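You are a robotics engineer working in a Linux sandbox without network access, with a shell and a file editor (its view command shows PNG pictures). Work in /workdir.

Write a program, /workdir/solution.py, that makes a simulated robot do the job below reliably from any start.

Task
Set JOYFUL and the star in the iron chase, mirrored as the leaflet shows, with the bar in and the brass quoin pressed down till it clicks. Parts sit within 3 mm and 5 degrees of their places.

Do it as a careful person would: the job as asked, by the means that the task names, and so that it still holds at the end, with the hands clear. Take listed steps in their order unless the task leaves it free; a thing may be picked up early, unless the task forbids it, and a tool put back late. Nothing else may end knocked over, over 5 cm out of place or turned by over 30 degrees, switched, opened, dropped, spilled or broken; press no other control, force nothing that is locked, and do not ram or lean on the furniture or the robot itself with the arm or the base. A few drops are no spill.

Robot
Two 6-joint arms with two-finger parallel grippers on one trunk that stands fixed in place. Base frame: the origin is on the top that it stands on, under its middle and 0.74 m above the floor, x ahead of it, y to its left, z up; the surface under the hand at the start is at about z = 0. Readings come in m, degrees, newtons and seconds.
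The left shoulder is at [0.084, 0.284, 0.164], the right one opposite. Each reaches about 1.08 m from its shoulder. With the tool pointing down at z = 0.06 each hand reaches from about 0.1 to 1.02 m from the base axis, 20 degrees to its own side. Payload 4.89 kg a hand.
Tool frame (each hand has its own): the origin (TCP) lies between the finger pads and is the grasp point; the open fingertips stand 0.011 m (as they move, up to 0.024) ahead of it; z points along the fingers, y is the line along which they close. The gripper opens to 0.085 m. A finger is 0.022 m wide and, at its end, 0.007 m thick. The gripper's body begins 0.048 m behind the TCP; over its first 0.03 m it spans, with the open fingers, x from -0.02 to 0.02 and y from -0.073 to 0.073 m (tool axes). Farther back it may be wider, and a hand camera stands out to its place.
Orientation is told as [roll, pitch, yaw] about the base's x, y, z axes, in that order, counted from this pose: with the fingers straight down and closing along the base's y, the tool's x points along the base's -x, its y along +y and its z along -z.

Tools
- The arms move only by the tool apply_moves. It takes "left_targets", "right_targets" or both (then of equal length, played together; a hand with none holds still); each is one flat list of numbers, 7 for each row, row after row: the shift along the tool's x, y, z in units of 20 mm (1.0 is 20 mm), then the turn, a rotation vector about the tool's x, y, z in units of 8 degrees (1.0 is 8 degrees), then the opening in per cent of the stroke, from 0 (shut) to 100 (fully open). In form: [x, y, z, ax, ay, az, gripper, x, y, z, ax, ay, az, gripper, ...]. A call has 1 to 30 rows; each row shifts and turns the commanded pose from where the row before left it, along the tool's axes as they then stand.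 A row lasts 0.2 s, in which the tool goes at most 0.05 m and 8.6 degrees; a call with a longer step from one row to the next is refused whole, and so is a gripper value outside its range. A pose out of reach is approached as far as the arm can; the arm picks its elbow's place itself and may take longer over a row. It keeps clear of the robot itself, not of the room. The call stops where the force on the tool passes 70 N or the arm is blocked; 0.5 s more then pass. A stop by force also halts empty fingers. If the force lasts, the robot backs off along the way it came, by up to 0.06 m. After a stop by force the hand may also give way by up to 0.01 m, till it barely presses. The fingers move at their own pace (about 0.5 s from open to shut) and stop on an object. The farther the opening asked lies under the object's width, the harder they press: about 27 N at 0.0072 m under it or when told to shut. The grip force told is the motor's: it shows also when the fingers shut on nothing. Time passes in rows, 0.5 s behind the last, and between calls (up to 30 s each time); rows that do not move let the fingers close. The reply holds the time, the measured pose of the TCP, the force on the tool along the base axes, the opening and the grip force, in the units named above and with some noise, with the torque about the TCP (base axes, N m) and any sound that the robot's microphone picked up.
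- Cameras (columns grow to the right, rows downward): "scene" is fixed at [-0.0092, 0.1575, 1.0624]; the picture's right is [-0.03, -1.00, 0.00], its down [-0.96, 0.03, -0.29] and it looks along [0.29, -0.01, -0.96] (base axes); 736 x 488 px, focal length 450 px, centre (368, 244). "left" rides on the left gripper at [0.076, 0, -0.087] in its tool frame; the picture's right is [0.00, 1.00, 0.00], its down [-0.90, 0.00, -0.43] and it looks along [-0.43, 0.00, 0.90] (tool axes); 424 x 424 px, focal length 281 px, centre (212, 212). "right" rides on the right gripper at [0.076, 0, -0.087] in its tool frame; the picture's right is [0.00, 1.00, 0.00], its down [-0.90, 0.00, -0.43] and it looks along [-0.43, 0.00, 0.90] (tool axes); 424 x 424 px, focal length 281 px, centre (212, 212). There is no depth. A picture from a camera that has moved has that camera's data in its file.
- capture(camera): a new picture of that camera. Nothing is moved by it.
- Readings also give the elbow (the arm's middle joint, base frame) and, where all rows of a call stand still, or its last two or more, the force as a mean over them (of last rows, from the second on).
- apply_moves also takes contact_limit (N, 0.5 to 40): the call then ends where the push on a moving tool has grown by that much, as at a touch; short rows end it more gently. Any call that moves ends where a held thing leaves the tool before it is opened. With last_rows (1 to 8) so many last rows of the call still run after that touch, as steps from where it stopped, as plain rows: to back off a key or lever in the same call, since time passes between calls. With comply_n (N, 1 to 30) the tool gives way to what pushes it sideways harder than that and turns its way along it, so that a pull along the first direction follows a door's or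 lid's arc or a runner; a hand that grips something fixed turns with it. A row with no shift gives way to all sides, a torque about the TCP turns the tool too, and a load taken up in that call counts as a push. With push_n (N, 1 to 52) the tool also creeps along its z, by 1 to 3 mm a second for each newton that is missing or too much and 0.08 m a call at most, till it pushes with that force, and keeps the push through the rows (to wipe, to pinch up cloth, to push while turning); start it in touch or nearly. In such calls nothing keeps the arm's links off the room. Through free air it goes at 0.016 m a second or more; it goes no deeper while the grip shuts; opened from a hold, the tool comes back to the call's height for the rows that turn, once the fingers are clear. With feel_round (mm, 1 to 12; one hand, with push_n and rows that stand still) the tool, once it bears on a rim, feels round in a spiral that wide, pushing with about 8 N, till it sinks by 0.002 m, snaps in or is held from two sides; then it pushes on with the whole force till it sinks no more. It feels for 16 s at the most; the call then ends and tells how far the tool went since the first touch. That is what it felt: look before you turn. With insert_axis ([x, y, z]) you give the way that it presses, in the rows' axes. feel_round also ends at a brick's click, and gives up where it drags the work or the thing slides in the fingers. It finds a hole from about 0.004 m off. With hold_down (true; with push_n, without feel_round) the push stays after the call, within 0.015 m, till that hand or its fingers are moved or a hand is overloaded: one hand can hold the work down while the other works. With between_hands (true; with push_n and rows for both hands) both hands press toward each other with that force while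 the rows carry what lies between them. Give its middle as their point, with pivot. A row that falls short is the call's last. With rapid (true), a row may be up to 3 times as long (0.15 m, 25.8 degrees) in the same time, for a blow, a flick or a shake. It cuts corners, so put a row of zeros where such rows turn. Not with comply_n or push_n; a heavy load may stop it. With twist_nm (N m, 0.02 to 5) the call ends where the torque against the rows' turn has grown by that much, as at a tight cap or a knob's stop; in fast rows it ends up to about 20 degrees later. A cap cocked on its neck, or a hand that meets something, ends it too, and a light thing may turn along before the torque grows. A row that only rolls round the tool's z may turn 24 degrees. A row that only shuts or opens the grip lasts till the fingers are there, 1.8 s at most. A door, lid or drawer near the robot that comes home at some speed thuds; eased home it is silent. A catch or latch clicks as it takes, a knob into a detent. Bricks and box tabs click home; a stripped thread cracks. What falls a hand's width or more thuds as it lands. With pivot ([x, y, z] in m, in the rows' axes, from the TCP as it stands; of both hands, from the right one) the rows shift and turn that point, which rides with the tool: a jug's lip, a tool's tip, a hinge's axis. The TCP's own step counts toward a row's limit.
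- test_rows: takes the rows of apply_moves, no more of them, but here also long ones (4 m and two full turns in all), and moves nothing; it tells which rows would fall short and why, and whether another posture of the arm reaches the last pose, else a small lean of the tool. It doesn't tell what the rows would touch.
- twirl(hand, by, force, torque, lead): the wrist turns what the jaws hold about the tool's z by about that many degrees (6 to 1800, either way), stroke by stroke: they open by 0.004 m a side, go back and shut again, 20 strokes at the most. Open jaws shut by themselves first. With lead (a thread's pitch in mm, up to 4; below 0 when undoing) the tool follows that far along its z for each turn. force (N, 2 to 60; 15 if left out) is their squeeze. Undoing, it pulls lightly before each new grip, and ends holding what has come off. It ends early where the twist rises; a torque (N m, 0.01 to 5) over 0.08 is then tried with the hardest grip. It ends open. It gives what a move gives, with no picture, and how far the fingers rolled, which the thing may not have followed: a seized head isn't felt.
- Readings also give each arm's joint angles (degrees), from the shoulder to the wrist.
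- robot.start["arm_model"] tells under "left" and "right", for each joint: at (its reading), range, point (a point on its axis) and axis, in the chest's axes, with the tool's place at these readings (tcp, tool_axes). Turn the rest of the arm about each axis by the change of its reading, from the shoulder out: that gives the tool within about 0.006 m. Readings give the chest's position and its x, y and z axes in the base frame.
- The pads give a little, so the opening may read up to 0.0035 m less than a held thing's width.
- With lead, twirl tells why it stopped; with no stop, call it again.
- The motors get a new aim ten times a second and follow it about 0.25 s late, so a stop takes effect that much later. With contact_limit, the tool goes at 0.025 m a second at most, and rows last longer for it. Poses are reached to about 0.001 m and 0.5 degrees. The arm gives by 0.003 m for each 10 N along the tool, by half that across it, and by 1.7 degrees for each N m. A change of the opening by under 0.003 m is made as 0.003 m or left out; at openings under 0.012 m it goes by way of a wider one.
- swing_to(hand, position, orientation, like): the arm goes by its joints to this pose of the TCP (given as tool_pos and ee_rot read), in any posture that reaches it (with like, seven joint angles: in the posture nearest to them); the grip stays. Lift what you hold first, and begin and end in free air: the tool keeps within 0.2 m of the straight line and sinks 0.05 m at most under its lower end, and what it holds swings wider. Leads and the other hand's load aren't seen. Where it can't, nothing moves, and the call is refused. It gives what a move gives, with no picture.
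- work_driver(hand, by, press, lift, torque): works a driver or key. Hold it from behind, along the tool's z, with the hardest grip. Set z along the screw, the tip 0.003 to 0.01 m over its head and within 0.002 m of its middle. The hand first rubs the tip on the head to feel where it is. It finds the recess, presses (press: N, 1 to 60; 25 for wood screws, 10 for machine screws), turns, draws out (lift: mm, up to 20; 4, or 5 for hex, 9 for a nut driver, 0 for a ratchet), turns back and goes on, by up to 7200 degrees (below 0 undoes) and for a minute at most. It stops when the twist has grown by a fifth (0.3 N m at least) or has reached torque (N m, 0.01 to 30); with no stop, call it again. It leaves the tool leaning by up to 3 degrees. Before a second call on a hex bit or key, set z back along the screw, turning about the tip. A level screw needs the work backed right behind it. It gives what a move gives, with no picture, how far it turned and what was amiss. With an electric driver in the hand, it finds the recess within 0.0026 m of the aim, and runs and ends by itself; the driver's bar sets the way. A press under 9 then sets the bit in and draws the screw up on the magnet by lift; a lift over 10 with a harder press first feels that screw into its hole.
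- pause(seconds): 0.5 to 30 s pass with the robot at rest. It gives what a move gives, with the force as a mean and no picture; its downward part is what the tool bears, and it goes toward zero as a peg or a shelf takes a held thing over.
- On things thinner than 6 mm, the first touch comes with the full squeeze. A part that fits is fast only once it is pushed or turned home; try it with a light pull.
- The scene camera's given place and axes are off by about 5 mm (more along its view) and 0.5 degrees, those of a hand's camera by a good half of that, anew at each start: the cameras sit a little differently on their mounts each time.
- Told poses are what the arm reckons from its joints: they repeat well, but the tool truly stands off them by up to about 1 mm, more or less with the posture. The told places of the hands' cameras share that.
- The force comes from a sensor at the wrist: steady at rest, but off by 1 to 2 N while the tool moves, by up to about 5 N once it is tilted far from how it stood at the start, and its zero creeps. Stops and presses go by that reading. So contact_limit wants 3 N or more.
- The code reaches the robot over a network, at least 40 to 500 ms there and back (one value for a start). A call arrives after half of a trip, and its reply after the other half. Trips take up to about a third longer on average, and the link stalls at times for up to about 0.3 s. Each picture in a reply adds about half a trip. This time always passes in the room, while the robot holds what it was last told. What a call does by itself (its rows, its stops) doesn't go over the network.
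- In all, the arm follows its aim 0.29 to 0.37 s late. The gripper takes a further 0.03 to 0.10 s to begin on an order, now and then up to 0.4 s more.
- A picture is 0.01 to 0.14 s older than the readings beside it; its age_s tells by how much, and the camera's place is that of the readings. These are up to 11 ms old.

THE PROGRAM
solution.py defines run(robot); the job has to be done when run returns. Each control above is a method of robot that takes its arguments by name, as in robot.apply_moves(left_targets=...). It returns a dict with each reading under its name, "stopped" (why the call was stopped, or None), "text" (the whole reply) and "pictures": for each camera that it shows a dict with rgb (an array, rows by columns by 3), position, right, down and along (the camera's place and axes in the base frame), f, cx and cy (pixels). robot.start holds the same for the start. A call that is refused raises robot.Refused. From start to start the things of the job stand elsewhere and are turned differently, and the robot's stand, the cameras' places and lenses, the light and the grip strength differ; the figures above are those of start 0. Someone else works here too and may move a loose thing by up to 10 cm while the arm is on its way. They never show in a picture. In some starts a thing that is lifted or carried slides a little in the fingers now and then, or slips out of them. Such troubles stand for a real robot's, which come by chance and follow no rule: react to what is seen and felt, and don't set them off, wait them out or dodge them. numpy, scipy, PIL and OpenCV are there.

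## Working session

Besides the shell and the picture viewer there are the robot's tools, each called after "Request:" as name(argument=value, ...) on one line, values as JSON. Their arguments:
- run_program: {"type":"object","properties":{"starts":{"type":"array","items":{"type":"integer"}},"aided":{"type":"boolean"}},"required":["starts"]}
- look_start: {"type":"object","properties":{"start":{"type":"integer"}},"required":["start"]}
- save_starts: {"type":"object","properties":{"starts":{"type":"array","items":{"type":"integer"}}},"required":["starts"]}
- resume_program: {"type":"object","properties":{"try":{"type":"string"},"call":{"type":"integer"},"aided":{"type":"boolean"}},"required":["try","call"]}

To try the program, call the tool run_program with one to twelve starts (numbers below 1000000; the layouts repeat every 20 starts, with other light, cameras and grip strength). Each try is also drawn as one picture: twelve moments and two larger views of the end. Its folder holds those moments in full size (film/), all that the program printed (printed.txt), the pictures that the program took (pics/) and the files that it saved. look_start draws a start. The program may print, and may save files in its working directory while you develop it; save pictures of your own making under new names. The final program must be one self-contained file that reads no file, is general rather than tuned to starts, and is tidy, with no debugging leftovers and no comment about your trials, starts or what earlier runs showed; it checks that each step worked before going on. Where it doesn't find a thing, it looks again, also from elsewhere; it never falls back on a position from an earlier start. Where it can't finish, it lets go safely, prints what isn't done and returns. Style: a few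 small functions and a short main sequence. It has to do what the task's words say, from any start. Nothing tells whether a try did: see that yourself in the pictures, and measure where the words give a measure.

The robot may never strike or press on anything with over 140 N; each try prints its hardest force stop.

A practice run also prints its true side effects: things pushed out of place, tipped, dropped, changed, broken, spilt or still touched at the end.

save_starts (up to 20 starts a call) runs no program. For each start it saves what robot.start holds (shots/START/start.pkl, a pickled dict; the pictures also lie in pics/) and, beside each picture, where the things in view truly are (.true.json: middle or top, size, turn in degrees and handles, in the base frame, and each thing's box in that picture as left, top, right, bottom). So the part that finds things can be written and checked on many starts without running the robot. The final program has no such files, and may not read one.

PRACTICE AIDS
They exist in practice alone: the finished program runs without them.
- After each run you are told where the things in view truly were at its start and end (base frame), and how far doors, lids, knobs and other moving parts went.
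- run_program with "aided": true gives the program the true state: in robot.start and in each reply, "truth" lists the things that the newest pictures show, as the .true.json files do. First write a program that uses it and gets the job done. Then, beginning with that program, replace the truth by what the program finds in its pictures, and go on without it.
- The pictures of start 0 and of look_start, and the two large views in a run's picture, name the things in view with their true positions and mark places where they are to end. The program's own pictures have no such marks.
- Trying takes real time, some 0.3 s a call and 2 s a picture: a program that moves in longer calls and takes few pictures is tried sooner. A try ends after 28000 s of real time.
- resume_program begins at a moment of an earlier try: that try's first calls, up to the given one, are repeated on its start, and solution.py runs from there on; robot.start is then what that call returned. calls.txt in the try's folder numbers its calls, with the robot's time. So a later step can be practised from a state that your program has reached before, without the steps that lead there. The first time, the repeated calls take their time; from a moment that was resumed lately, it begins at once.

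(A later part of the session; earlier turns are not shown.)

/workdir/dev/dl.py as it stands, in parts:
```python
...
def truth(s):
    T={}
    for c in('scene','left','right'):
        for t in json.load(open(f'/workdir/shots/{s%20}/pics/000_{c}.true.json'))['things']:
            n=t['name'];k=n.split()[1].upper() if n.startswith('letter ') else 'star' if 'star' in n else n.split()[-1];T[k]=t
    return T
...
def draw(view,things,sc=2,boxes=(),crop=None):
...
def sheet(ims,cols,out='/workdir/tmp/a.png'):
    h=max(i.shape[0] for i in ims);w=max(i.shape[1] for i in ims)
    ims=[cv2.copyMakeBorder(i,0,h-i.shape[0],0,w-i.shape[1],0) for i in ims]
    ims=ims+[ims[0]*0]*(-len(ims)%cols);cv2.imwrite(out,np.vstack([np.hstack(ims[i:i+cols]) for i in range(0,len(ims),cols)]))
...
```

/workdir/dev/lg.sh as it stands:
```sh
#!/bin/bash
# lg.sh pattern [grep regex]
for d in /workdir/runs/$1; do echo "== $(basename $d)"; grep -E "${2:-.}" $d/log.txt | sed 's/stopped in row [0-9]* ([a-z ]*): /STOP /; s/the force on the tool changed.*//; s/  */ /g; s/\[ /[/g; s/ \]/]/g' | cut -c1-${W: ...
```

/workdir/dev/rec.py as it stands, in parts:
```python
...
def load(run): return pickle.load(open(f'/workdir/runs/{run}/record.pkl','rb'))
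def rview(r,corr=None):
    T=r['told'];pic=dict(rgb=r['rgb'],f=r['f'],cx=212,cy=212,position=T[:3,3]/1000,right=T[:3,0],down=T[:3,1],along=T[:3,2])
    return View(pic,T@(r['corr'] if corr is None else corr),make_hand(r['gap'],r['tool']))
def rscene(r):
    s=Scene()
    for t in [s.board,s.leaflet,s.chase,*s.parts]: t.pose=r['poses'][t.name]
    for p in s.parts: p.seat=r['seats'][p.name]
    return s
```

```bash
cd /workdir/dev; cat p6_plan.py p8_main.py x_run.py rec.py
```

```text
# ---------------------------------------------------------------- planning

# A way to hold a part: its pose in the tool's frame and its width between the pads.
Grasp = namedtuple('Grasp', 'hold width cost')
Transfer = namedtuple('Transfer', 'arm grasp opening goal')
APPROACH, HOVER = 45, 32


@lru_cache(None)
def hand_skin(gap):
    """Points on the hand in the tool's frame, and the margin that each is to keep."""
    boxes = make_hand(gap).boxes + WRIST_BOXES
    points = np.concatenate([box_skin(box, 4 if box[1][2] > 0 else 14) for box in boxes])
    return points, np.clip((tip_ahead(gap) - 20 - points[:, 2]) / 8, 0, 10)


def breadth(part, hold):
    """How much room a part that is held in this way takes between the pads."""
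    return np.abs(hold[1, :3]) @ part.size


@lru_cache(None)
def grasps(part, loose):
    """Ways to hold a part by two opposite faces, square on or aslant, by the rim or deeply.

    Loose ones take it far off its middle, or with the pads askew to its faces.
    """
    found = []
    for axis, sign, turn in product(np.flatnonzero(part.size < 60), (1, -1), range(0, 360, 15)):
        y = sign * np.eye(3)[axis]
        z = rotate(pose(turn=turn * y), np.eye(3)[axis - 1])
        x, middle = np.cross(y, z), np.min(part.half / (np.abs(z) + 1e-9))
        off = np.abs(x) @ part.size / 5 if loose else 2.5
        depths = ((min(middle, 20), 0), (7, 1), (5, 2))[:2 if loose else 3]
        for (depth, cost), shift, skew in product(depths, (0, 1, -1),
                                                  (0, 10, -10, 20, -20) if loose else (0,)):
            tool = np.eye(4)
            tool[:3] = np.c_[x, y, z, z * (depth - middle - tip_ahead(part.size[axis])) + x * shift * off]
            hold = nudged(np.linalg.inv(tool), (0, 0, 0, skew, 0, 0), np.eye(3))
            found.append(Grasp(hold, breadth(part, hold), cost + abs(shift) * off / 8 + abs(skew) / 4))
    return found


def backed(tool, by):
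    return tool @ pose(-by * Z)


def raised(tool, height):
    return shifted(tool, max(0, height - tool[2, 3]) * Z)


class Planner:
    """Finds grasps, free spots and ways among the things of a scene."""

    def __init__(self, scene):
        self.scene, self.setbacks, self.dice = scene, 0, np.random.default_rng(0)

    def room(self, arm, tool, gaps, part=None):
        """How much room the hand has at a pose with these openings; below 0 it cannot be there."""
        joints = arm.wrist_joints(tool)
        if joints is None:
            return -1
        points, margins = map(np.concatenate, zip(*[hand_skin(round(gap)) for gap in gaps]))
        points = np.r_[place(tool, points), joints]
        distances = np.minimum(self.scene.clearance(points, part), box_distance(points, arm.other_arm))
        return (distances - np.r_[margins, 72, 72, 72, 55]).min()

    def way(self, arm, start, goal, gap, part=None, hold=None):
        """Poses that lead up, across and down to the goal, as low as is free, or None."""
        def free(tool):
            return self.room(arm, tool, [gap], part) > 3 and (
                hold is None or self.scene.clearance(place(tool @ hold, part.skin), part).min() > 5)

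        step = 35 if hold is None else 18
        for height, bow in product((0, 90, 115, 160, 230, 320, 400), (0, 50, -50, 120, -120)):
            first, last = raised(start, height), raised(goal, height)
            across = arm.path(first, last, step, bow)
            if len(across) < 90 and all(map(free, across[::-1])):
                up = arm.path(start, first, step) + [first] * 2 if first[2, 3] > start[2, 3] else []
                down = [last] * 2 + arm.path(last, goal, step) if last[2, 3] > goal[2, 3] else []
                return up + across + down
        return None

    def spots(self, part, count=3):
        """The roomiest places on the board, where a part can be put down for a new grip."""
        grid = np.array(list(product(range(-60, 81, 20), range(-220, 221, 20), [200.])))
        points, found = place(self.scene.board.pose, grid), []
        things = [thing for thing in self.scene.hiding() if thing is not part]
        taken = np.concatenate([place(thing.pose, box_skin(thing.boxes[0], 10)) for thing in things])
        space = np.linalg.norm(points[:, None, :2] - taken[:, :2], axis=2).min(1)
        bare = np.array([np.sum(np.linalg.norm((self.scene.bare_mat - point)[:, :2], axis=1) < 30)
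                         for point in points])
        score = (np.minimum(space, 65) + 80 * bare / bare.max()
                 - np.abs(points[:, 0] - 310) / 8 - np.abs(points[:, 1]) / 20)
        for point in points[np.argsort(-score)]:
            if len(found) < count and all(np.linalg.norm(point - other) > 50 for other in found):
                found.append(point)
        return [point * (1, 1, 0) + BOARD[2] * Z for point in found]

    def rests(self, part, rolls):
        """Poses on free spots in which a part is so many quarter turns from face up."""
        stances = pose(turn=(UPRIGHT, ON_A_SIDE, FACE_DOWN)[rolls])
        for spot, stance, yaw in product(self.spots(part), stances, (0, 180, 90, -90)):
            frame = pose(spot, (heading(self.scene.board.pose) + yaw) * Z) @ stance
            frame = shifted(frame, -rotate(frame, part.skin)[:, 2].min() * Z)
            if (abs(frame[0, 2]) < 0.5 or part.name == 'bar') and \
                    self.scene.clearance(place(frame, part.skin) + 8 * Z, part).min() > 7:
                yield frame

    def transfers(self, arm, part, goals, loose):
        """Ways for an arm to take a part to one of the goals, the better ones first.

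        After repeated setbacks the order is stirred up, so that other ways get their turn.
        """
        options, found, openings = [], [], {}
        along = np.array([grasp.hold[2, :3] for grasp in grasps(part, loose)])
        for goal in goals:
            leans = np.array([angle(rotate(frame, along), -Z) for frame in (part.pose, goal)])
            for i in np.flatnonzero(leans.max(0) < 65):
                grasp, stir = grasps(part, loose)[i], 3 * max(0, self.setbacks - 1) * self.dice.random()
                options.append((grasp.cost + leans[:, i].sum() / 15 + stir, i, grasp, goal))
        for cost, i, grasp, goal in sorted(options, key=lambda option: option[0]):
            while found and found[0][0] < cost:
                yield found.pop(0)[1]
            tool, end = (frame @ np.linalg.inv(grasp.hold) for frame in (part.pose, goal))
            if i not in openings:
                openings[i] = self.opening(arm, tool, grasp.width, part)
            opening, room = openings[i]
            end_room = room > 0.5 and self.room(arm, end, [grasp.width], part)
            if end_room > 0.3:
                cost += max(0, 4 - room) + max(0, 2 - end_room) + (grasp.width + 14 - opening) / 6
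                cost += abs(arm.roll(tool) - arm.roll(end)) / 300 + max(0, abs(arm.roll(end)) - 140) / 15
                found.append((cost, Transfer(arm, grasp, opening, goal)))
                found.sort(key=lambda item: item[0])
        yield from (transfer for _, transfer in found)

    def opening(self, arm, tool, width, part):
        """How wide the fingers can come down around a part, and the room that they then have."""
        for opening in (width + 14, width + 10, width + 7):
            room = self.room(arm, tool, [opening], part)
            if room > 3:
                break
        return opening, min(room, self.room(arm, tool, [width], part))


# ---------------------------------------------------------------- the main sequence

MOST_STEPS, MOST_SETBACKS = 120, 8


def attempt(step):
    """Tells whether a step went through."""
    try:
        step()
    except Exception as trouble:
        print(f'Setback: {trouble}.')
        note('TROUBLE', trouble, '' if isinstance(trouble, Trouble) else __import__('traceback').format_exc())
        return False
    return True


def run(robot):
    worker = Worker(robot)
    for _ in range(MOST_STEPS):
        if worker.checked or worker.planner.setbacks > MOST_SETBACKS:
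            break
        if not attempt(worker.next_step):
            worker.planner.setbacks += 1
            attempt(worker.recover)
    attempt(worker.withdraw)
    undone = [f'{part.name} is not set' for part in worker.scene.loose()]
    undone += [] if worker.locked else ['the quoin is not pressed home']
    print('Not done: ' + ', '.join(undone) if undone else 'Done: all is set and the quoin is home.')


def note(*args):
    import time
    with open('log.txt', 'a') as f, np.printoptions(precision=2, suppress=True, linewidth=250):
        print('%4.0f' % (time.time() - T0), *args, file=f)


_run, MOST_SETBACKS = run, 4


def run(robot):
    import time, pickle, traceback
    global T0
    T0 = time.time()
    record, look, init, W = [], Arm.look, Worker.__init__, []

    def spy(arm):
        view, worker = look(arm), W[0]
        s = worker.scene
        record.append(dict(rgb=view.rgb.astype('u1'), told=view.pose, f=view.focal, corr=np.eye(4), tool=arm.tool, gap=arm.gap, side=arm.side,
                           held=worker.held and worker.held.name, hold=worker.hold, tag=traceback.extract_stack()[-2].name,
                           poses={t.name: t.pose for t in [s.board, s.leaflet, s.chase, *s.parts]}, seats={p.name: p.seat for p in s.parts}))
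        note('LOOK', len(record) - 1, record[-1]['tag'])
        return view
    Arm.look = spy
    Worker.__init__ = lambda self, robot: (init(self, robot), W.append(self))[0]
    try:
        _run(robot)
    finally:
        pickle.dump(record, open('record.pkl', 'wb'))
from dl import *
def load(run): return pickle.load(open(f'/workdir/runs/{run}/record.pkl','rb'))
def rview(r,corr=None):
    T=r['told'];pic=dict(rgb=r['rgb'],f=r['f'],cx=212,cy=212,position=T[:3,3]/1000,right=T[:3,0],down=T[:3,1],along=T[:3,2])
    return View(pic,T@(r['corr'] if corr is None else corr),make_hand(r['gap'],r['tool']))
def rscene(r):
    s=Scene()
    for t in [s.board,s.leaflet,s.chase,*s.parts]: t.pose=r['poses'][t.name]
    for p in s.parts: p.seat=r['seats'][p.name]
    return s
```

```bash
cd /workdir/dev; cat p7_work.py
```

```text
# ---------------------------------------------------------------- the work

# Where the tool stands over the chase, with yaw and pitch, while its camera is measured.
MOUNT_VIEWS = [((0, 45, 90), -90, 0), ((40, -20, 70), 0, 20), ((0, 45, 90), 0, 0),
               ((0, -45, 90), 90, 0), ((10, 0, 110), 45, 10), ((10, 0, 110), -45, 10)]


def note(*args):
    pass


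class Worker:
    """Both arms at work on a scene. One of them moves while the other is parked."""

    def __init__(self, robot):
        self.robot, self.scene = robot, Scene()
        self.planner = Planner(self.scene)
        self.arms = [Arm(robot, side) for side in ('right', 'left')]
        self.held, self.hold, self.views, self.surveys = None, None, [], 0
        self.closed_up = self.locked = self.checked = False

    @property
    def arm(self):
        return self.arms[0]

    # ------------------------------------------------------------ moving

    def try_travel(self, goal):
        """Goes to a pose if there is a free way within reach."""
        gap = self.arm.gap if self.held else self.arm.opening
        way = self.planner.way(self.arm, self.arm.aim, goal, gap, self.held, self.hold)
        if way is None or not self.arm.reaches(way):
            note('no way', self.arm.side, goal[:3, 3], way is None)
            return False
        if not self.arm.play(way + [goal] * 2):
            raise Trouble(f'the {self.arm.side} arm was stopped on its way')
        return True

    def travel(self, goal):
        if not self.try_travel(goal):
            raise Trouble(f'the {self.arm.side} arm finds no free way')

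    def use(self, arm):
        if arm is not self.arm:
            self.travel(self.arm.parking)
            self.arms.reverse()

    # ------------------------------------------------------------ looking

    def look_down(self, offset):
        """A view from high over this point of the board, or None where the arm cannot get there."""
        for back, height in ((0, 385), (40, 370), (90, 340)):
            eye = self.scene.board.pose[:3, 3] + (offset[0] - back, offset[1], height)
            tool = pointing((0, 0, 0), 0, 25)
            tool = shifted(tool, eye - (tool @ self.arm.mount)[:3, 3])
            if self.planner.room(self.arm, tool, [OPEN]) > 3 and self.try_travel(tool):
                return self.arm.look()
        return None

    def find_workplace(self):
        """Raises both arms out of the way and finds board, leaflet and chase."""
        scene = self.scene
        for arm in self.arms:
            if not (arm.move(raised(arm.aim, 400)) and arm.move(arm.parking)):
                raise Trouble(f'the {arm.side} arm cannot be raised')
        picture = self.robot.capture(camera='scene')['pictures']['scene']
        scene.guess_board(View(picture, camera_pose(picture)))
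        if scene.board.pose is None:
            raise Trouble('the board is not to be seen')
        for arm, ahead in product(self.arms[:], (110, 100, 80, 130)):
            self.use(arm)
            view = self.look_down((ahead, 0))
            if view and not scene.find_board(view):
                scene.guess_board(view)
            elif view and scene.find_leaflet(view) and scene.find_chase(view):
                return
        raise Trouble('board, leaflet and chase are not all to be seen')

    def measure_camera(self, arm):
        """Finds how the camera sits on a hand, by looking at the chase from several sides."""
        self.use(arm)
        chase, views = self.scene.chase, []
        for at, yaw, pitch in MOUNT_VIEWS:
            if len(views) < 4 and self.try_travel(pointing(chase.pose[:3, 3] + at, yaw, pitch)):
                views.append(arm.look())
        mount, quality = fit_mount(views, chase, arm.mount) if len(views) > 2 else (None, 0)
        note('mount', arm.side, quality, chase.pose[:3, 3], heading(chase.pose))
        if quality < 0.6:
            self.scene.chase.pose = None
            raise Trouble(f'the {arm.side} camera could not be measured')
        arm.mount, arm.measured = mount, True
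        chase.pose[2, 3] = BOARD[2] + PLATE

    def survey(self):
        """Looks over the whole board from above, with the other arm too if need be."""
        scene, views, self.views = self.scene, self.views, []
        scene.forget_loose()
        for arm in self.arms[:]:
            self.use(arm)
            arm.grip(OPEN)
            self.surveys += 1
            ahead = (110, 60, 10)[self.surveys % 3 - 1]
            fresh = [view for side in (170, 0, -170)
                     for view in [self.look_down((ahead, side * arm.outward))] if view]
            fresh.sort(key=lambda view: abs(view.eye[1] - scene.board.pose[1, 3]))
            views = fresh + views
            if fresh:
                scene.review(fresh)
                scene.find_parts(views)
            if fresh and all(part.pose is not None for part in scene.loose()[:1]):
                return
        raise Trouble('not all that is needed next is to be seen')

    def measure(self, chase=True):
        """Measures in one picture how the part sits in the fingers, and where the chase is."""
        view, part, scene = self.arm.look(), self.held, self.scene
        part.pose = self.arm.tool @ self.hold
        if chase and not scene.follow_chase([view]):
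            raise Trouble('the chase is not where it was')
        fit = fit_in_hand(view, part, scene.hiding())
        note('in hand', part.name, 'fit %.2f' % fit, 'moved', (between(self.arm.tool, part.pose) - self.hold)[:3, 3], turn_of(between(self.arm.tool, part.pose) @ np.linalg.inv(self.hold)))
        if fit < 0.4:
            raise Trouble(f'{part.name} cannot be made out in the fingers')
        self.hold = between(self.arm.tool, part.pose)

    # ------------------------------------------------------------ handling

    def tool_for(self, frame):
        return frame @ np.linalg.inv(self.hold)

    def plan(self, part, goals, loose=False):
        """The best transfer of a part to one of the goals that an arm really can make, or None."""
        for arm in self.arms[:]:
            for _, transfer in zip(range(4), self.planner.transfers(arm, part, goals, loose)):
                self.use(arm)
                hold, width, _ = transfer.grasp
                tool, end = (frame @ np.linalg.inv(hold) for frame in (part.pose, transfer.goal))
                there = self.planner.way(arm, arm.aim, backed(tool, APPROACH), transfer.opening)
                over = there and self.planner.way(arm, shifted(tool, HOVER * Z),
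                                                  shifted(end, HOVER * Z), width, part, hold)
                if over and arm.reaches(there + [tool] * 3 + over + [end]):
                    return transfer
                note('plan rejected', arm.side, tool[:3, 3], there is None, over is None)
        return None

    def pick(self, part, transfer):
        arm, (hold, width, _) = self.arm, transfer.grasp
        arm.grip(transfer.opening)
        self.travel(backed(part.pose @ np.linalg.inv(hold), APPROACH))
        self.views = [arm.look()]
        before = part.pose
        if not self.scene.confirm(self.views, part):
            raise Trouble(f'{part.name} does not lie where it was seen')
        self.views, tool = [], part.pose @ np.linalg.inv(hold)
        self.closed_up &= part.name == 'quoin'
        note('pick', part.name, arm.side, 'hold', hold[:3, 3], 'lean %.0f' % angle(tool[:3, 2], -Z), 'open %.0f' % transfer.opening, 'moved', (part.pose - before)[:3, 3], turn_of(between(before, part.pose)))
        if not (arm.move(backed(tool, 22), 8, 1) and arm.steer(tool, 3, contact_limit=6)):
            raise Trouble(f'the fingers touched something beside {part.name}')
        arm.grip(0)
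        note('gap', arm.gap, width)
        self.held, self.hold = part, squared(between(arm.tool, part.pose))
        if not breadth(part, self.hold) - 4 < arm.gap < width + 1.5:
            self.let_go(transfer.opening)
            raise Trouble(f'the fingers did not close on {part.name}')
        if not arm.move(shifted(arm.aim, HOVER * Z), 8):
            raise Trouble(f'{part.name} did not come up')

    def let_go(self, opening):
        """Opens the fingers and draws them back."""
        self.held.pose, self.held, self.hold = self.arm.tool @ self.hold, None, None
        self.arm.grip(opening)
        self.arm.move(backed(self.arm.aim, APPROACH), 8, 2)

    def lay(self, goal):
        """Puts the held part down on a free spot."""
        self.travel(self.tool_for(shifted(goal, HOVER * Z)))
        self.measure(chase=False)
        self.arm.steer(self.tool_for(shifted(goal, 5 * Z)), contact_limit=5)
        self.arm.steer(self.tool_for(shifted(goal, -1.5 * Z)), 1, contact_limit=4)
        self.let_go(self.arm.gap + 12)

    def entry(self, target, height, wanted, beside=0):
        """The pose at a height over a target in the chase that leaves the held part most room.

        Room beyond the wanted counts no more; that to other parts counts as larger by `beside`.
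        """
        part, scene = self.held, self.scene
        fingers = place(np.linalg.inv(self.hold), hand_skin(round(self.arm.gap))[0])
        points = place(shifted(target, height * Z), np.r_[part.skin, fingers])
        points = place(scene.chase.pose, points[points[:, 2] < BODY + 4])
        others = [other for other in scene.parts if other.seat is not None]

        def badness(shift):
            at = points + rotate(scene.chase.pose, shift)
            room = np.minimum(distance_to([scene.chase], at), distance_to(others, at) + beside)
            return np.log(np.mean(np.exp(-3 * np.minimum(room, wanted)))) + 0.02 * shift @ shift

        best = np.zeros(3)
        for step in (1.5, 0.5, 0.15):
            best = min(best + step * np.array(list(product(range(-2, 3), range(-2, 3), [0]))), key=badness)
        return shifted(target, best + height * Z)

    def in_chase(self):
        """Pose of the held part in the frame of the chase."""
        return between(self.scene.chase.pose, self.arm.tool @ self.hold)

    def steer_part(self, frame, step=2, **options):
        """Brings the held part to a pose in the chase. Tells whether nothing was in its way."""
        before = self.arm.force[2]
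        free = self.arm.steer(self.tool_for(self.scene.chase.pose @ frame), step, **options)
        now = self.in_chase()
        note('  steer', frame[:3, 3], 'err', (now - frame)[:3, 3], turn_of(between(frame, now)), 'F', self.arm.force)
        return free and self.arm.force[2] - before < 4

    def align(self, frame, within):
        """Brings the foot of the held part over a pose, by tilting where a whole mm is too much."""
        self.steer_part(frame)
        foot = -self.held.half[2] * Z
        for _ in range(5):
            miss = place(self.in_chase(), foot) - place(frame, foot)
            if (np.abs(miss[:2]) <= within).all():
                break
            miss = rotate(self.scene.chase.pose, miss * (np.abs(miss) > (*within, 99)))
            whole = np.round(miss) * (np.abs(miss) > 0.6)
            tilt = np.cross(Z, np.sign(miss) * (np.abs(miss) > 0.2)) / 2 * (not whole.any())
            self.arm.move(nudged(self.arm.aim, np.r_[-whole, tilt], np.eye(3)), rest=1)
            note('  align', place(self.in_chase(), foot) - place(frame, foot), whole, tilt, 'F', self.arm.force)

    def sink(self, height, step=1.5):
        """Lowers the held part straight down to a height in the chase, unless it meets something."""
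        before, drop = self.arm.force[2], self.in_chase()[2, 3] - height
        self.arm.move(shifted(self.arm.aim, -drop * Z), step, 1, contact_limit=6)
        note('  sink', '%.1f' % height, self.in_chase()[:3, 3], 'F', self.arm.force)
        return self.in_chase()[2, 3] < height + 1.5 and self.arm.force[2] - before < 6

    def enter(self, target, aside):
        """Lowers the held part, by sight, first beside the other parts and then within the walls."""
        name, floor = self.held.name, target[2, 3]
        self.measure()
        self.align(shifted(self.entry(target, 14, 3.5), (HOVER - 5 - 14) * Z), (1, 1))
        if not self.sink(floor + 16, 2):
            return False
        self.measure()
        low = shifted(self.entry(target, 4, 2, beside=name in TYPE), aside)
        within = {'quoin': (0.6, 0.3), 'bar': (0.7, 0.45)}.get(name, (0.7, 0.7))
        self.align(shifted(low, 10 * Z), within)
        return self.sink(floor + 6, 1) and self.sink(floor + 3)

    def insert(self, target):
        """Takes the held part to its place in the chase and lets it go there."""
        part, arm = self.held, self.arm
        self.travel(self.tool_for(self.scene.chase.pose @ shifted(target, HOVER * Z)))
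        for aside in (0 * X, 0.6 * Y, -0.6 * Y, 0.7 * X, -0.7 * X, 1.2 * Y, -1.2 * Y):
            if self.enter(target, aside):
                break
            arm.move(shifted(arm.aim, (target[2, 3] + HOVER - self.in_chase()[2, 3]) * Z), 4, 2)
        else:
            raise Trouble(f'{part.name} does not go into its place')
        if part.name in TYPE:
            self.steer_part(shifted(target, 2.5 * Z), 1)
        self.sink(target[2, 3] - 0.5, 0.8)
        self.let_go(arm.gap + (6 if part.name == 'bar' else 10))
        if part.name != 'bar':
            return self.inspect(part)
        part.pose = self.scene.chase.pose @ place_in_chase(part)
        self.close_up(part)

    def inspect(self, part):
        views = [self.arm.look()]
        if not (self.scene.follow_chase(views) and self.scene.check_seat(views, part)):
            raise Trouble(f'{part.name} does not sit in its place')

    def advance(self, part):
        """Moves a part into the chase, or else to where it can be gripped better."""
        rolls = rolls_needed(part, part.pose)
        if rolls == 0:
            turns = [turn for turn in alike(part) if (part.pose @ turn)[2, 2] > 0]
            part.pose = part.pose @ turns[0]
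            targets = [release_in_chase(part) @ turn for turn in alike(part) if turn[2, 2] > 0]
            transfer = self.plan(part, [self.scene.chase.pose @ target for target in targets])
            if transfer:
                target = between(self.scene.chase.pose, transfer.goal)
                self.pick(part, transfer)
                return self.insert(target)
        for left, loose in [(rolls - 1, False), (rolls, False), (rolls, True)][rolls == 0:]:
            goals = [goal for goal in self.planner.rests(part, left)
                     if left < rolls or np.linalg.norm((goal - part.pose)[:3, 3]) > 25]
            transfer = self.plan(part, goals, loose)
            if transfer:
                self.pick(part, transfer)
                return self.lay(transfer.goal)
        raise Trouble(f'there is no way to grip {part.name}')

    def stand_over(self, frames, gap):
        """Brings an empty hand over the first of these tool poses that has room. Gives that pose."""
        for arm, frame in product(self.arms[:], frames):
            tool = self.scene.chase.pose @ frame
            if self.planner.room(arm, tool, [gap]) > 0.5:
                self.use(arm)
                arm.grip(gap)
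                if self.try_travel(backed(tool, HOVER)):
                    return frame
        raise Trouble('no hand can get to the chase')

    def close_up(self, bar):
        """Squeezes bar and row against the far wall, so that the quoin has room."""
        near, far = INNER_X - BLOCK_LENGTH - BAR[0], INNER_X + WALL
        frame = self.stand_over([pointing(((near + far) / 2, y, 9.5 + tip_ahead(82)), yaw)
                                 for y in (0, 10, -10) for yaw in (90, -90)], 82)
        arm, scene = self.arm, self.scene
        if not scene.follow_chase([arm.look()]):
            raise Trouble('the chase is not where it was')
        arm.steer(backed(scene.chase.pose @ frame, 18))
        if not arm.steer(scene.chase.pose @ frame, 2, contact_limit=6):
            raise Trouble('the fingers do not get down beside the bar')
        for opening in (72, 65, far - near - 4):
            arm.grip(opening)
        note('squeeze', arm.gap, arm.force, arm.reply[arm.side + '_grip_force'])
        squeezed = arm.gap
        arm.grip(72)
        arm.move(backed(arm.aim, APPROACH), 6, 2)
        if squeezed > far - near + 2.5:
            raise Trouble('the bar does not close up to the row')
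        self.closed_up, bar.seat = True, None
        self.inspect(bar)

    def press(self, quoin):
        """Presses on the quoin with shut fingers until it clicks."""
        top = place_in_chase(quoin)[:3, 3] + (0, 0, quoin.half[2] + tip_ahead(0))
        frame = self.stand_over([pointing(top + 5 * Z, yaw) for yaw in (0, 180, 90, -90)], 0)
        arm, tool = self.arm, self.scene.chase.pose @ frame
        arm.steer(tool, 3, contact_limit=6)
        for force in (20, 35, 50):
            if not arm.clicked and arm.tool[2, 3] < tool[2, 3] + 2:
                arm.play([arm.aim] * 8, push_n=force)
                note('press', force, arm.tool[2, 3] - tip_ahead(0), arm.force, arm.clicked, arm.reply['stopped'])
        arm.aim = arm.tool
        arm.move(backed(arm.aim, APPROACH), 6)
        self.locked = any(arm.clicked for arm in self.arms)
        if not self.locked:
            quoin.seat = None
            raise Trouble('the quoin does not click')

    def recover(self):
        """Gets the hand empty and clear after a trouble, and forgets where the loose parts lie."""
        arm = self.arm
        arm.play([arm.aim])
        if self.held and arm.gap > 8:
            self.put_aside(self.held)
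        self.held = self.hold = None
        arm.move(raised(arm.aim, 120), 10)
        self.scene.forget_loose()

    def put_aside(self, part):
        """Puts the held part on a free spot, or where that fails on what is under it."""
        arm, rolls = self.arm, rolls_needed(part, self.arm.tool @ self.hold)
        arm.move(raised(arm.aim, 90), 8)
        goals = sorted(self.planner.rests(part, rolls), key=lambda goal: np.linalg.norm(
            turn_of(between(arm.tool @ self.hold, goal))))
        for goal in goals[:9]:
            tool = self.tool_for(goal)
            if self.planner.room(arm, tool, [arm.gap], part) > 0 and self.try_travel(shifted(tool, HOVER * Z)):
                break
        arm.move(shifted(arm.aim, -(arm.tool @ self.hold)[2, 3] * Z), 1.5, contact_limit=6)
        self.let_go(arm.gap + 10)

    def withdraw(self):
        """Leaves both hands open and clear of the work."""
        self.recover()
        self.arm.grip(OPEN)
        self.try_travel(self.arm.parking)

    def next_step(self):
        """Does what is due next."""
        scene, loose = self.scene, self.scene.loose()
        unmeasured = [arm for arm in self.arms if not arm.measured]
        if scene.chase.pose is None:
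            self.find_workplace()
        elif unmeasured:
            self.measure_camera(unmeasured[-1])
        elif self.locked:
            self.checked = True
            self.survey()
        elif not loose:
            self.press(scene.parts[-1])
        elif loose[0].name == 'quoin' and not self.closed_up:
            self.close_up(scene.parts[-2])
        elif loose[0].pose is None:
            self.survey()
        else:
            self.advance(loose[0])
        self.planner.setbacks *= len(scene.loose()) >= len(loose)
```

```bash
cd /workdir; W=220 dev/lg.sh 020_start13 | grep -vE "steer|align|sink|fits" | tail -90; ls runs/020_start13 runs/020_start13/film; cat runs/020_start13/printed.txt
```

```text
 352 LOOK 37 measure
 352 chase fit 0.77 293 [264.84 -25.28 13.51] 0.16 moved [0.07 0.14 0.]
 352 in hand star fit 0.83 moved [-0.11 -0.01 -0.03] [0. 0. -0.]
 357 LOOK 38 measure
 357 chase fit 0.78 266 [265. -25.22 13.51] 0.18 moved [0.15 0.06 0.]
 357 in hand star fit 0.90 moved [-0.04 -0. -0.03] [0. -0.02 -0.]
 377 LOOK 39 inspect
 377 chase fit 0.81 316 [265.03 -25.16 13.51] 0.13 moved [0.03 0.06 0.]
 377 SEAT star fit 0.96 score 0.96 64 [-0.18 0.05 0.] free 0.98 [-0.29 -0.32 0.66] 0.6
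 383 LOOK 40 pick
 383 confirm bar 0.94
 383 pick bar right hold [-0. 0. 28.4] lean 0 open 28 moved [0.08 -0.84 0.01] [0. -0. 0.08]
 388 gap 14.1 14.0
 396 LOOK 41 measure
 396 chase fit 0.86 304 [264.55 -24.97 13.51] 0.02 moved [-0.47 0.19 0.]
 396 in hand bar fit 0.91 moved [-0.09 0. -0.01] [0. 0.01 0.]
 401 LOOK 42 measure
 402 chase fit 0.82 307 [264.66 -25.29 13.51] 0.01 moved [0.1 -0.32 0.]
 402 in hand bar fit 1.01 moved [-0.01 -0.01 -0.01] [-0. 0.01 -0.01]
 414 TROUBLE no hand can get to the chase 
 422 LOOK 43 look_down
 425 LOOK 44 look_down
 429 LOOK 45 look_down
 429 chase fit 0.85 1866 [264.8 -24.9 13.52] 0.09 moved [0.14 0.4 0.]
 429 SEAT J fit 0.89 score 0.89 174 [0.19 0.09 0.] free 0.75 [0.3 0.3 0.19] 1.1
 429 SEAT O fit 0.89 score 0.89 223 [0.07 0.35 0.] free 0.78 [0.33 0.33 0.23] 1.1
 430 SEAT Y fit 0.87 score 0.87 163 [0.04 0.54 0.] free 0.72 [0.12 0.49 0.3] 0.5
 430 SEAT F fit 0.92 score 0.92 154 [-0.34 0.38 0.] free 0.83 [-0.54 0.76 0.25] 2.2
 430 SEAT U fit 0.91 score 0.91 193 [0.01 0.54 0.] free 0.83 [0.06 0.57 0.37] 0.1
 430 SEAT L fit 0.90 score 0.90 129 [-0.59 0.61 0.] free 0.81 [-0.87 0.33 0.] 2.0
 430 SEAT star fit 0.89 score 0.89 211 [-0.09 0.02 0.] free 0.86 [-0.19 0.1 0.37] 1.2
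 431 found quoin 0.92 [333. -40. 19.] 3/0 False
 433 found bar 0.73 [255. -24. 28.] -180/14 False
 457 LOOK 46 pick
 457 confirm bar 0.84
 457 pick bar right hold [-28. 0. 30.13] lean 49 open 28 moved [-0.39 1.89 -0.38] [-1.42 2.28 -0.16]
 461 gap 0.0 14.0
 464 TROUBLE the fingers did not close on bar 
 472 LOOK 47 look_down
 475 LOOK 48 look_down
 480 LOOK 49 look_down
 481 chase fit 0.87 1535 [264.67 -25.04 13.52] 0.09 moved [-0.13 -0.15 0.]
 481 SEAT J fit 0.90 score 0.90 145 [0.29 0.13 0.] free 0.75 [0.2 0.24 0.3] 0.9
 481 SEAT O fit 0.86 score 0.86 184 [0.04 0.38 0.] free 0.73 [0.18 0.3 0.25] 0.8
 481 SEAT Y fit 0.86 score 0.86 127 [-0.01 0.52 0.] free 0.66 [0.02 0.65 0.24] 0.4
 481 SEAT F fit 0.95 score 0.95 126 [-0.33 0.56 0.] free 0.82 [-0.28 0.89 0.19] 1.3
 481 SEAT U fit 0.93 score 0.93 153 [-0.05 0.57 0.] free 0.82 [-0.29 0.73 0.32] 1.9
 481 SEAT L fit 0.91 score 0.91 108 [-0.65 0.49 0.] free 0.70 [-0.56 0.27 0.46] 1.1
 481 SEAT star fit 0.92 score 0.92 163 [-0.08 0.06 0.] free 0.81 [-0.07 0.06 0.5] 0.8
 483 found quoin 0.92 [333. -40. 19.] 3/0 False
 484 found bar 0.77 [256. -23. 37.] 179/12 False
 493 LOOK 50 pick
 493 confirm bar 0.64
 493 pick bar right hold [-0. 0. 28.4] lean 10 open 21 moved [0.48 -2.96 2.9] [2.72 0.96 0.37]
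 497 gap 0.0 14.0
 499 TROUBLE the fingers did not close on bar 
 507 LOOK 51 look_down
 509 LOOK 52 look_down
 512 LOOK 53 look_down
 513 chase fit 0.79 1906 [264.58 -24.97 13.52] 0.10 moved [-0.09 0.07 0.]
 513 SEAT J fit 0.86 score 0.86 177 [0.22 0.08 0.] free 0.76 [0.32 0.28 0.58] 0.8
 513 SEAT O fit 0.87 score 0.87 222 [0.1 0.36 0.] free 0.74 [0.24 0.44 0.52] 0.3
 513 SEAT Y fit 0.82 score 0.82 165 [0.08 0.51 0.] free 0.69 [0.17 0.7 0.73] 0.7
 513 SEAT F fit 0.88 score 0.88 157 [-0.37 0.58 0.] free 0.73 [-0.43 0.74 0.29] 1.0
 513 SEAT U fit 0.88 score 0.88 192 [0.03 0.58 0.] free 0.75 [0.08 0.52 0.54] 0.9
 513 SEAT L fit 0.86 score 0.86 134 [-0.66 0.56 0.] free 0.70 [-0.42 0.47 0.61] 0.2
 513 SEAT star fit 0.86 score 0.86 214 [-0.1 0.05 0.] free 0.80 [0.05 -0.08 0.79] 0.9
 515 found bar 0.73 [253. -25. 23.] -0/12 False
 515 found quoin 0.81 [333. -40. 19.] 3/0 False
 544 LOOK 54 pick
 544 confirm bar 0.57
 544 pick bar right hold [-32.98 0. 24.4] lean 33 open 63 moved [-2.63 11.71 26.89] [-3.05 -1.59 -0.86]
 548 gap 0.0 49.26907597938133
 551 TROUBLE the fingers did not close on bar 
 557 LOOK 55 look_down
 560 LOOK 56 look_down
 563 LOOK 57 look_down
 564 chase fit 0.82 1887 [264.85 -24.74 13.53] 0.03 moved [0.27 0.23 0.]
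 564 SEAT J fit 0.87 score 0.87 174 [0.22 0.17 0.] free 0.76 [0.14 0.45 0.31] 1.6
 564 SEAT O fit 0.88 score 0.88 223 [0.08 0.38 0.] free 0.78 [-0.04 0.47 0.24] 1.1
 564 SEAT Y fit 0.84 score 0.84 162 [0.03 0.49 0.01] free 0.71 [-0.16 0.57 0.42] 1.6
 564 SEAT F fit 0.90 score 0.90 159 [-0.29 0.59 0.] free 0.74 [-0.37 0.91 0.44] 1.3
 564 SEAT U fit 0.88 score 0.88 192 [-0.03 0.55 0.] free 0.75 [-0.14 0.64 0.71] 1.7
 564 SEAT L fit 0.84 score 0.84 140 [-0.65 0.48 0.] free 0.70 [-0.61 0.49 0.25] 0.3
 564 SEAT star fit 0.85 score 0.85 211 [-0.1 0.11 0.01] free 0.80 [-0.23 0.15 0.66] 1.5
 565 found bar 0.76 [255. -23. 28.] 180/21 False
 566 found quoin 0.88 [333. -40. 19.] 3/0 False
 593 LOOK 58 pick
 593 confirm bar 0.08
 593 TROUBLE bar does not lie where it was seen 
runs/020_start13:
calls.txt
film
film.png
log.txt
pics
printed.txt
record.pkl
solution.py

runs/020_start13/film:
00_0s.png
01_20s.png
02_46s.png
03_82s.png
04_106s.png
05_134s.png
06_173s.png
07_217s.png
08_271s.png
09_374s.png
10_462s.png
11_558s.png
Setback: no hand can get to the chase.
Setback: the fingers did not close on bar.
Setback: the fingers did not close on bar.
Setback: the fingers did not close on bar.
Setback: bar does not lie where it was seen.
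Not done: bar is not set, quoin is not set, the quoin is not pressed home
```

```bash
cd /workdir; W=220 dev/lg.sh 020_start17; ls runs/020_start17 runs/020_start17/pics; cat dev/dl.py dev/ed.py dev/v1.py
```

```text
== 020_start17
 6 TROUBLE the board is not to be seen 
 11 TROUBLE the board is not to be seen 
 15 TROUBLE the board is not to be seen 
 21 TROUBLE the board is not to be seen 
 26 TROUBLE the board is not to be seen 
runs/020_start17:
calls.txt
film
film.png
log.txt
pics
printed.txt
record.pkl
solution.py

runs/020_start17/pics:
000_left.json
000_left.png
000_right.json
000_right.png
000_scene.json
000_scene.png
006_scene.json
006_scene.png
014_scene.json
014_scene.png
022_scene.json
022_scene.png
030_scene.json
030_scene.png
038_scene.json
038_scene.png
import sys,glob,pickle,json,time,re
src=''.join(open(f).read() for f in sorted(glob.glob('/workdir/dev/p[1-9]_*.py')))
import os
if open('/workdir/tmp/_lib.py').read()!=src:
    open(f'/workdir/tmp/_lib{os.getpid()}','w').write(src);os.replace(f'/workdir/tmp/_lib{os.getpid()}','/workdir/tmp/_lib.py')
sys.path.insert(0,'/workdir/tmp')
from _lib import *
import _lib
np.set_printoptions(suppress=True,linewidth=200,precision=2)
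def truth(s):
    T={}
    for c in('scene','left','right'):
        for t in json.load(open(f'/workdir/shots/{s%20}/pics/000_{c}.true.json'))['things']:
            n=t['name'];k=n.split()[1].upper() if n.startswith('letter ') else 'star' if 'star' in n else n.split()[-1];T[k]=t
    return T
def mkview(o,corr=np.eye(4)):
    tool=camera_pose(o['pic'])@np.linalg.inv(o['mount'])
    return View(o['pic'],camera_pose(o['pic'])@corr,make_hand(o['gap'],tool))
def draw(view,things,sc=2,boxes=(),crop=None):
    im=cv2.resize(view.rgb[:,:,::-1].astype('u1'),None,fx=sc,fy=sc,interpolation=cv2.INTER_CUBIC)
    for t in things:
        if t.pose is None or not len(t.edges):continue
        P,n,off,w=match_edges(view,t,1.5,[view.hand]+[k for k in things if k.pose is not None and k.name!='hand'])
        for p,o,k in zip(view.project(P),off,w):
            cv2.circle(im,tuple(((p+.5)*sc*8-4).round().astype(int)),8,(0,255,0) if k>.2 and abs(o)<.7 else (0,0,255) if k>.2 else (255,0,255),-1,cv2.LINE_AA,3)
    for t in boxes:
        for b in t.boxes:
            uv=view.project(place(t.pose,corners(b)));h=cv2.convexHull(np.clip((uv+.5)*sc,-9e3,9e3).astype('i4'));cv2.polylines(im,[h],True,(255,255,0),1)
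    if im.shape[0]==im.shape[1]: im=im[::-1,::-1].copy()
    return im
def sheet(ims,cols,out='/workdir/tmp/a.png'):
    h=max(i.shape[0] for i in ims);w=max(i.shape[1] for i in ims)
    ims=[cv2.copyMakeBorder(i,0,h-i.shape[0],0,w-i.shape[1],0) for i in ims]
    ims=ims+[ims[0]*0]*(-len(ims)%cols);cv2.imwrite(out,np.vstack([np.hstack(ims[i:i+cols]) for i in range(0,len(ims),cols)]))
def runview(run,name,corr=np.eye(4),gap=85):
    f=f'/workdir/runs/{run}/pics/{name}';j=json.load(open(f+'.json'));pic=dict(j);pic['rgb']=cv2.imread(f+'.png')[:,:,::-1]
    return pic
import _lib as L
P1,P2,P3,P4,P5,P6,P7,P8=('/workdir/dev/'+f for f in('p1_geometry.py','p2_shapes.py','p3_track.py','p4_find.py','p5_arm.py','p6_plan.py','p7_work.py','p8_main.py'))
def sub(p,old,new):
    s=open(p).read();assert s.count(old)==1,(p,old,s.count(old));open(p,'w').write(s.replace(old,new))
def cut(p,start,end,new):
    s=open(p).read();assert s.count(start)==1,(p,start,s.count(start));i=s.index(start);j=s.index(end,i) if end else len(s);open(p,'w').write(s[:i]+new+s[j:])
from rec import *
run=sys.argv[1];R=load(run);at=np.array(eval(sys.argv[2]),float);ims=[]
for i in map(int,sys.argv[3:]):
    r=R[i];v=rview(r);x,y=np.int32(v.project(at))
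    pad=lambda a:cv2.copyMakeBorder(a,400,400,400,400,0)[y+360:y+440,x+360:x+440]
    big=lambda a:cv2.resize(a,None,fx=4,fy=4,interpolation=cv2.INTER_NEAREST)[::-1,::-1]
    s=rscene(r);s.forget_loose()
    m=np.dstack([s.open_ground(v)*90,coloured(v,'wood')*160,coloured(v,'ink')*255]).astype('u1')
    ims.append(np.vstack([big(pad(v.rgb[:,:,::-1].astype('u1'))),big(pad(m))]));print(i,x,y,r['side'],v.eye)
sheet(ims,5)
```

```bash
cd /workdir/dev; export OMP_NUM_THREADS=1; cat > u1.py <<'E'
from rec import *
R=load('020_start13');ims=[]
for i in (44,48,46,50,54,58):
    r=R[i];v=rview(r);s=rscene(r)
    ims.append(draw(v,[s.parts[-2]] if s.parts[-2].pose is not None else [],sc=1.5))
sheet(ims,3)
E
python u1.py
```

```text
(no output)
```

View /workdir/runs/020_start17/pics/006_scene.png

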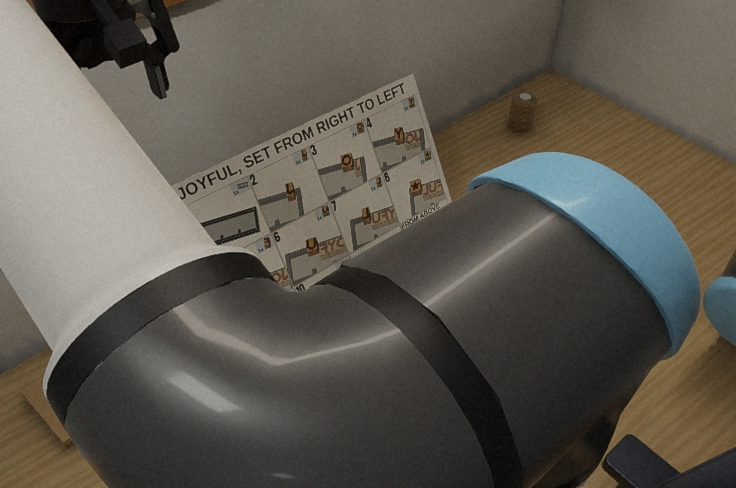

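View /workdir/tmp/a.png

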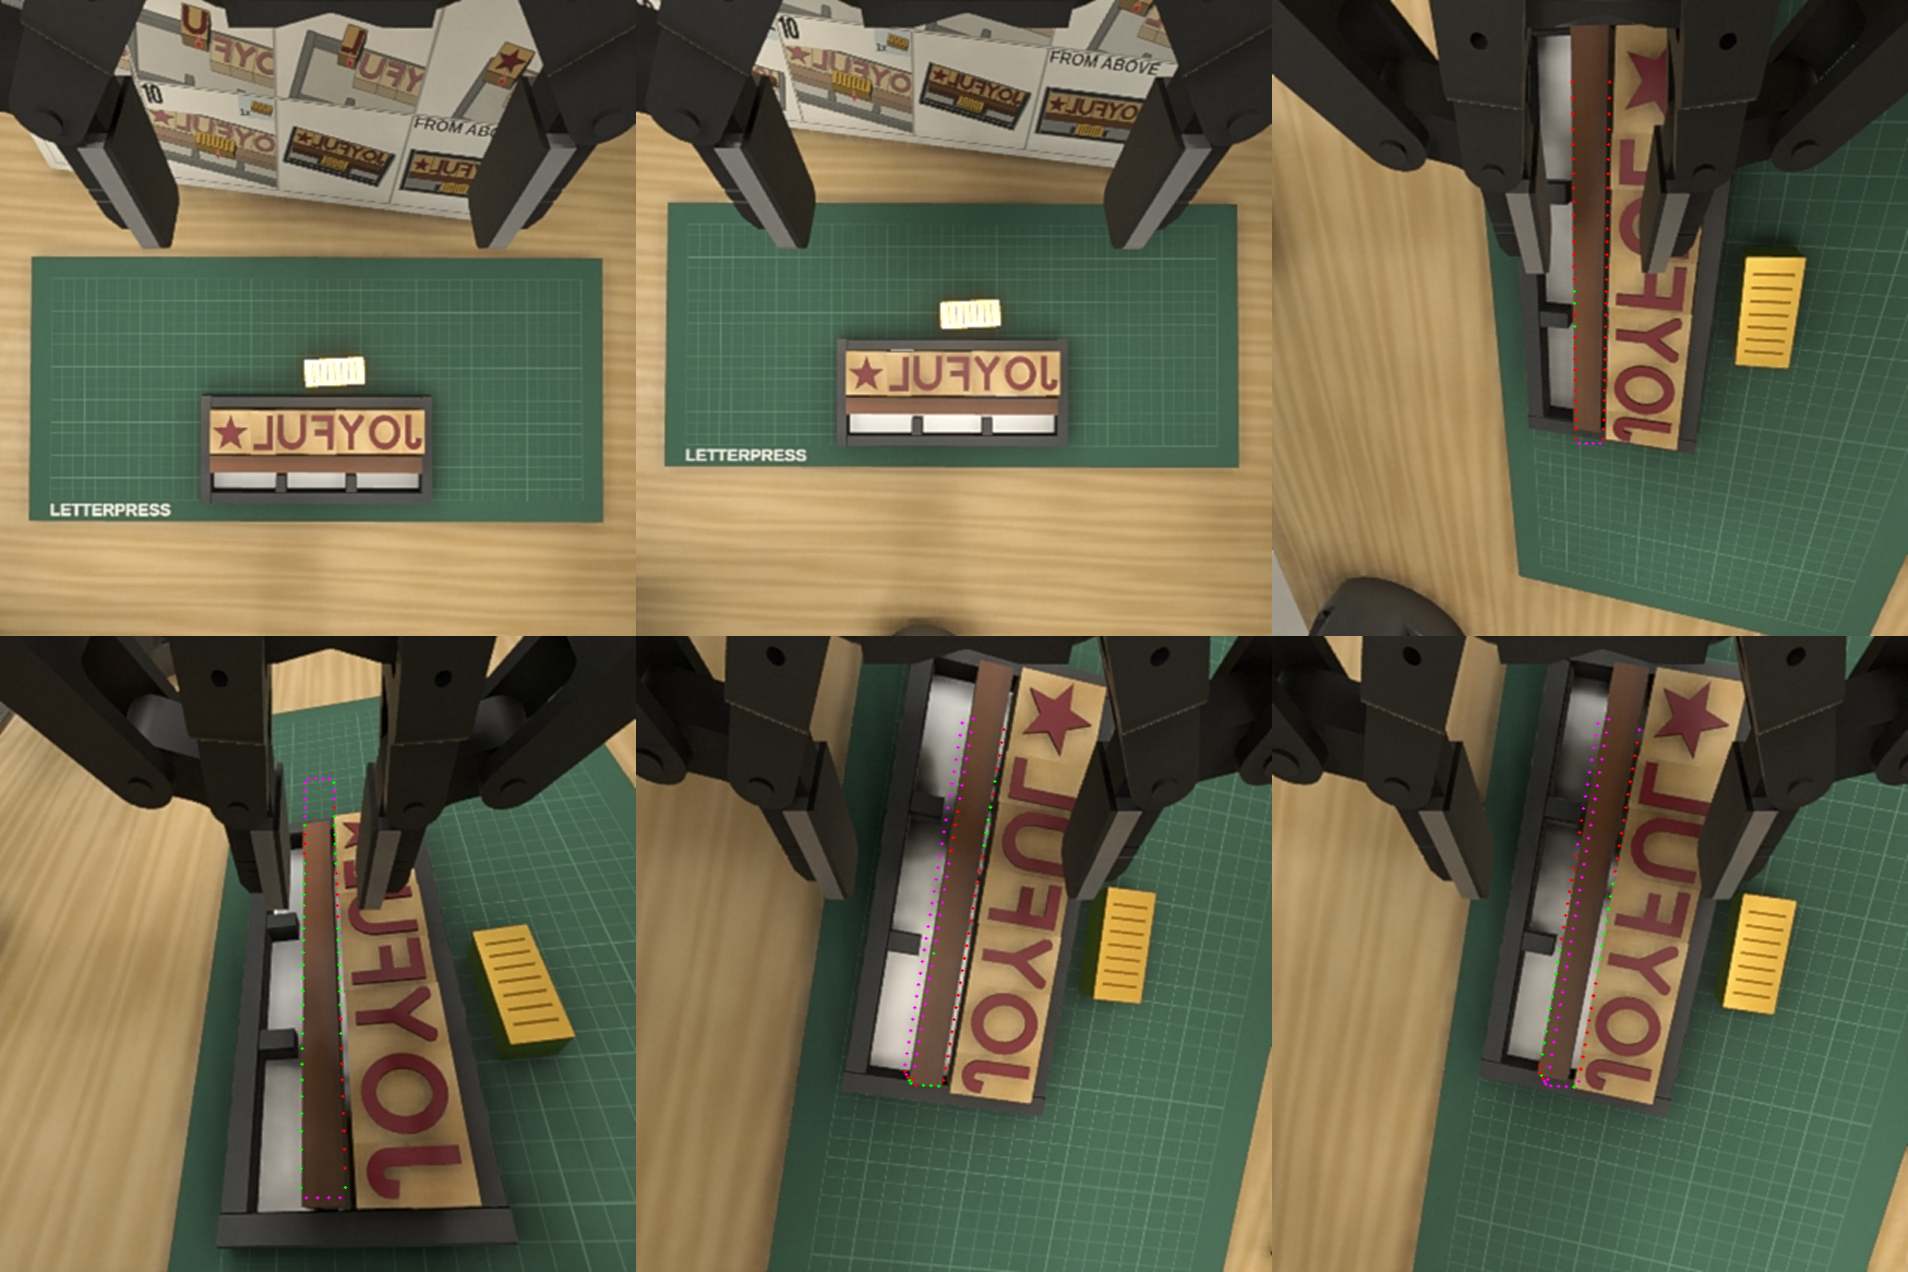

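```bash
cd /workdir/dev; export OMP_NUM_THREADS=1; cat > u2.py <<'E'
from dl import *
for s in range(19):
    T=truth(s);st=pickle.load(open(f'/workdir/shots/{s}/start.pkl','rb'))
    p=st['pictures']['scene']
    k=[k for k in T if 'chase' in k][0]
    print(s,np.array(p['position']),np.array(p['along']),'chase',T[k].get('middle'),T[k].get('turn'),[ (k,T[k].get('middle')) for k in T if k in('board','mat')])
print(T.keys())
E
python u2.py
```

```text
Traceback (most recent call last):
  File "/workdir/dev/u2.py", line 5, in <module>
    k=[k for k in T if 'chase' in k][0]
      ~~~~~~~~~~~~~~~~~~~~~~~~~~~~~~^^^
IndexError: list index out of range
```

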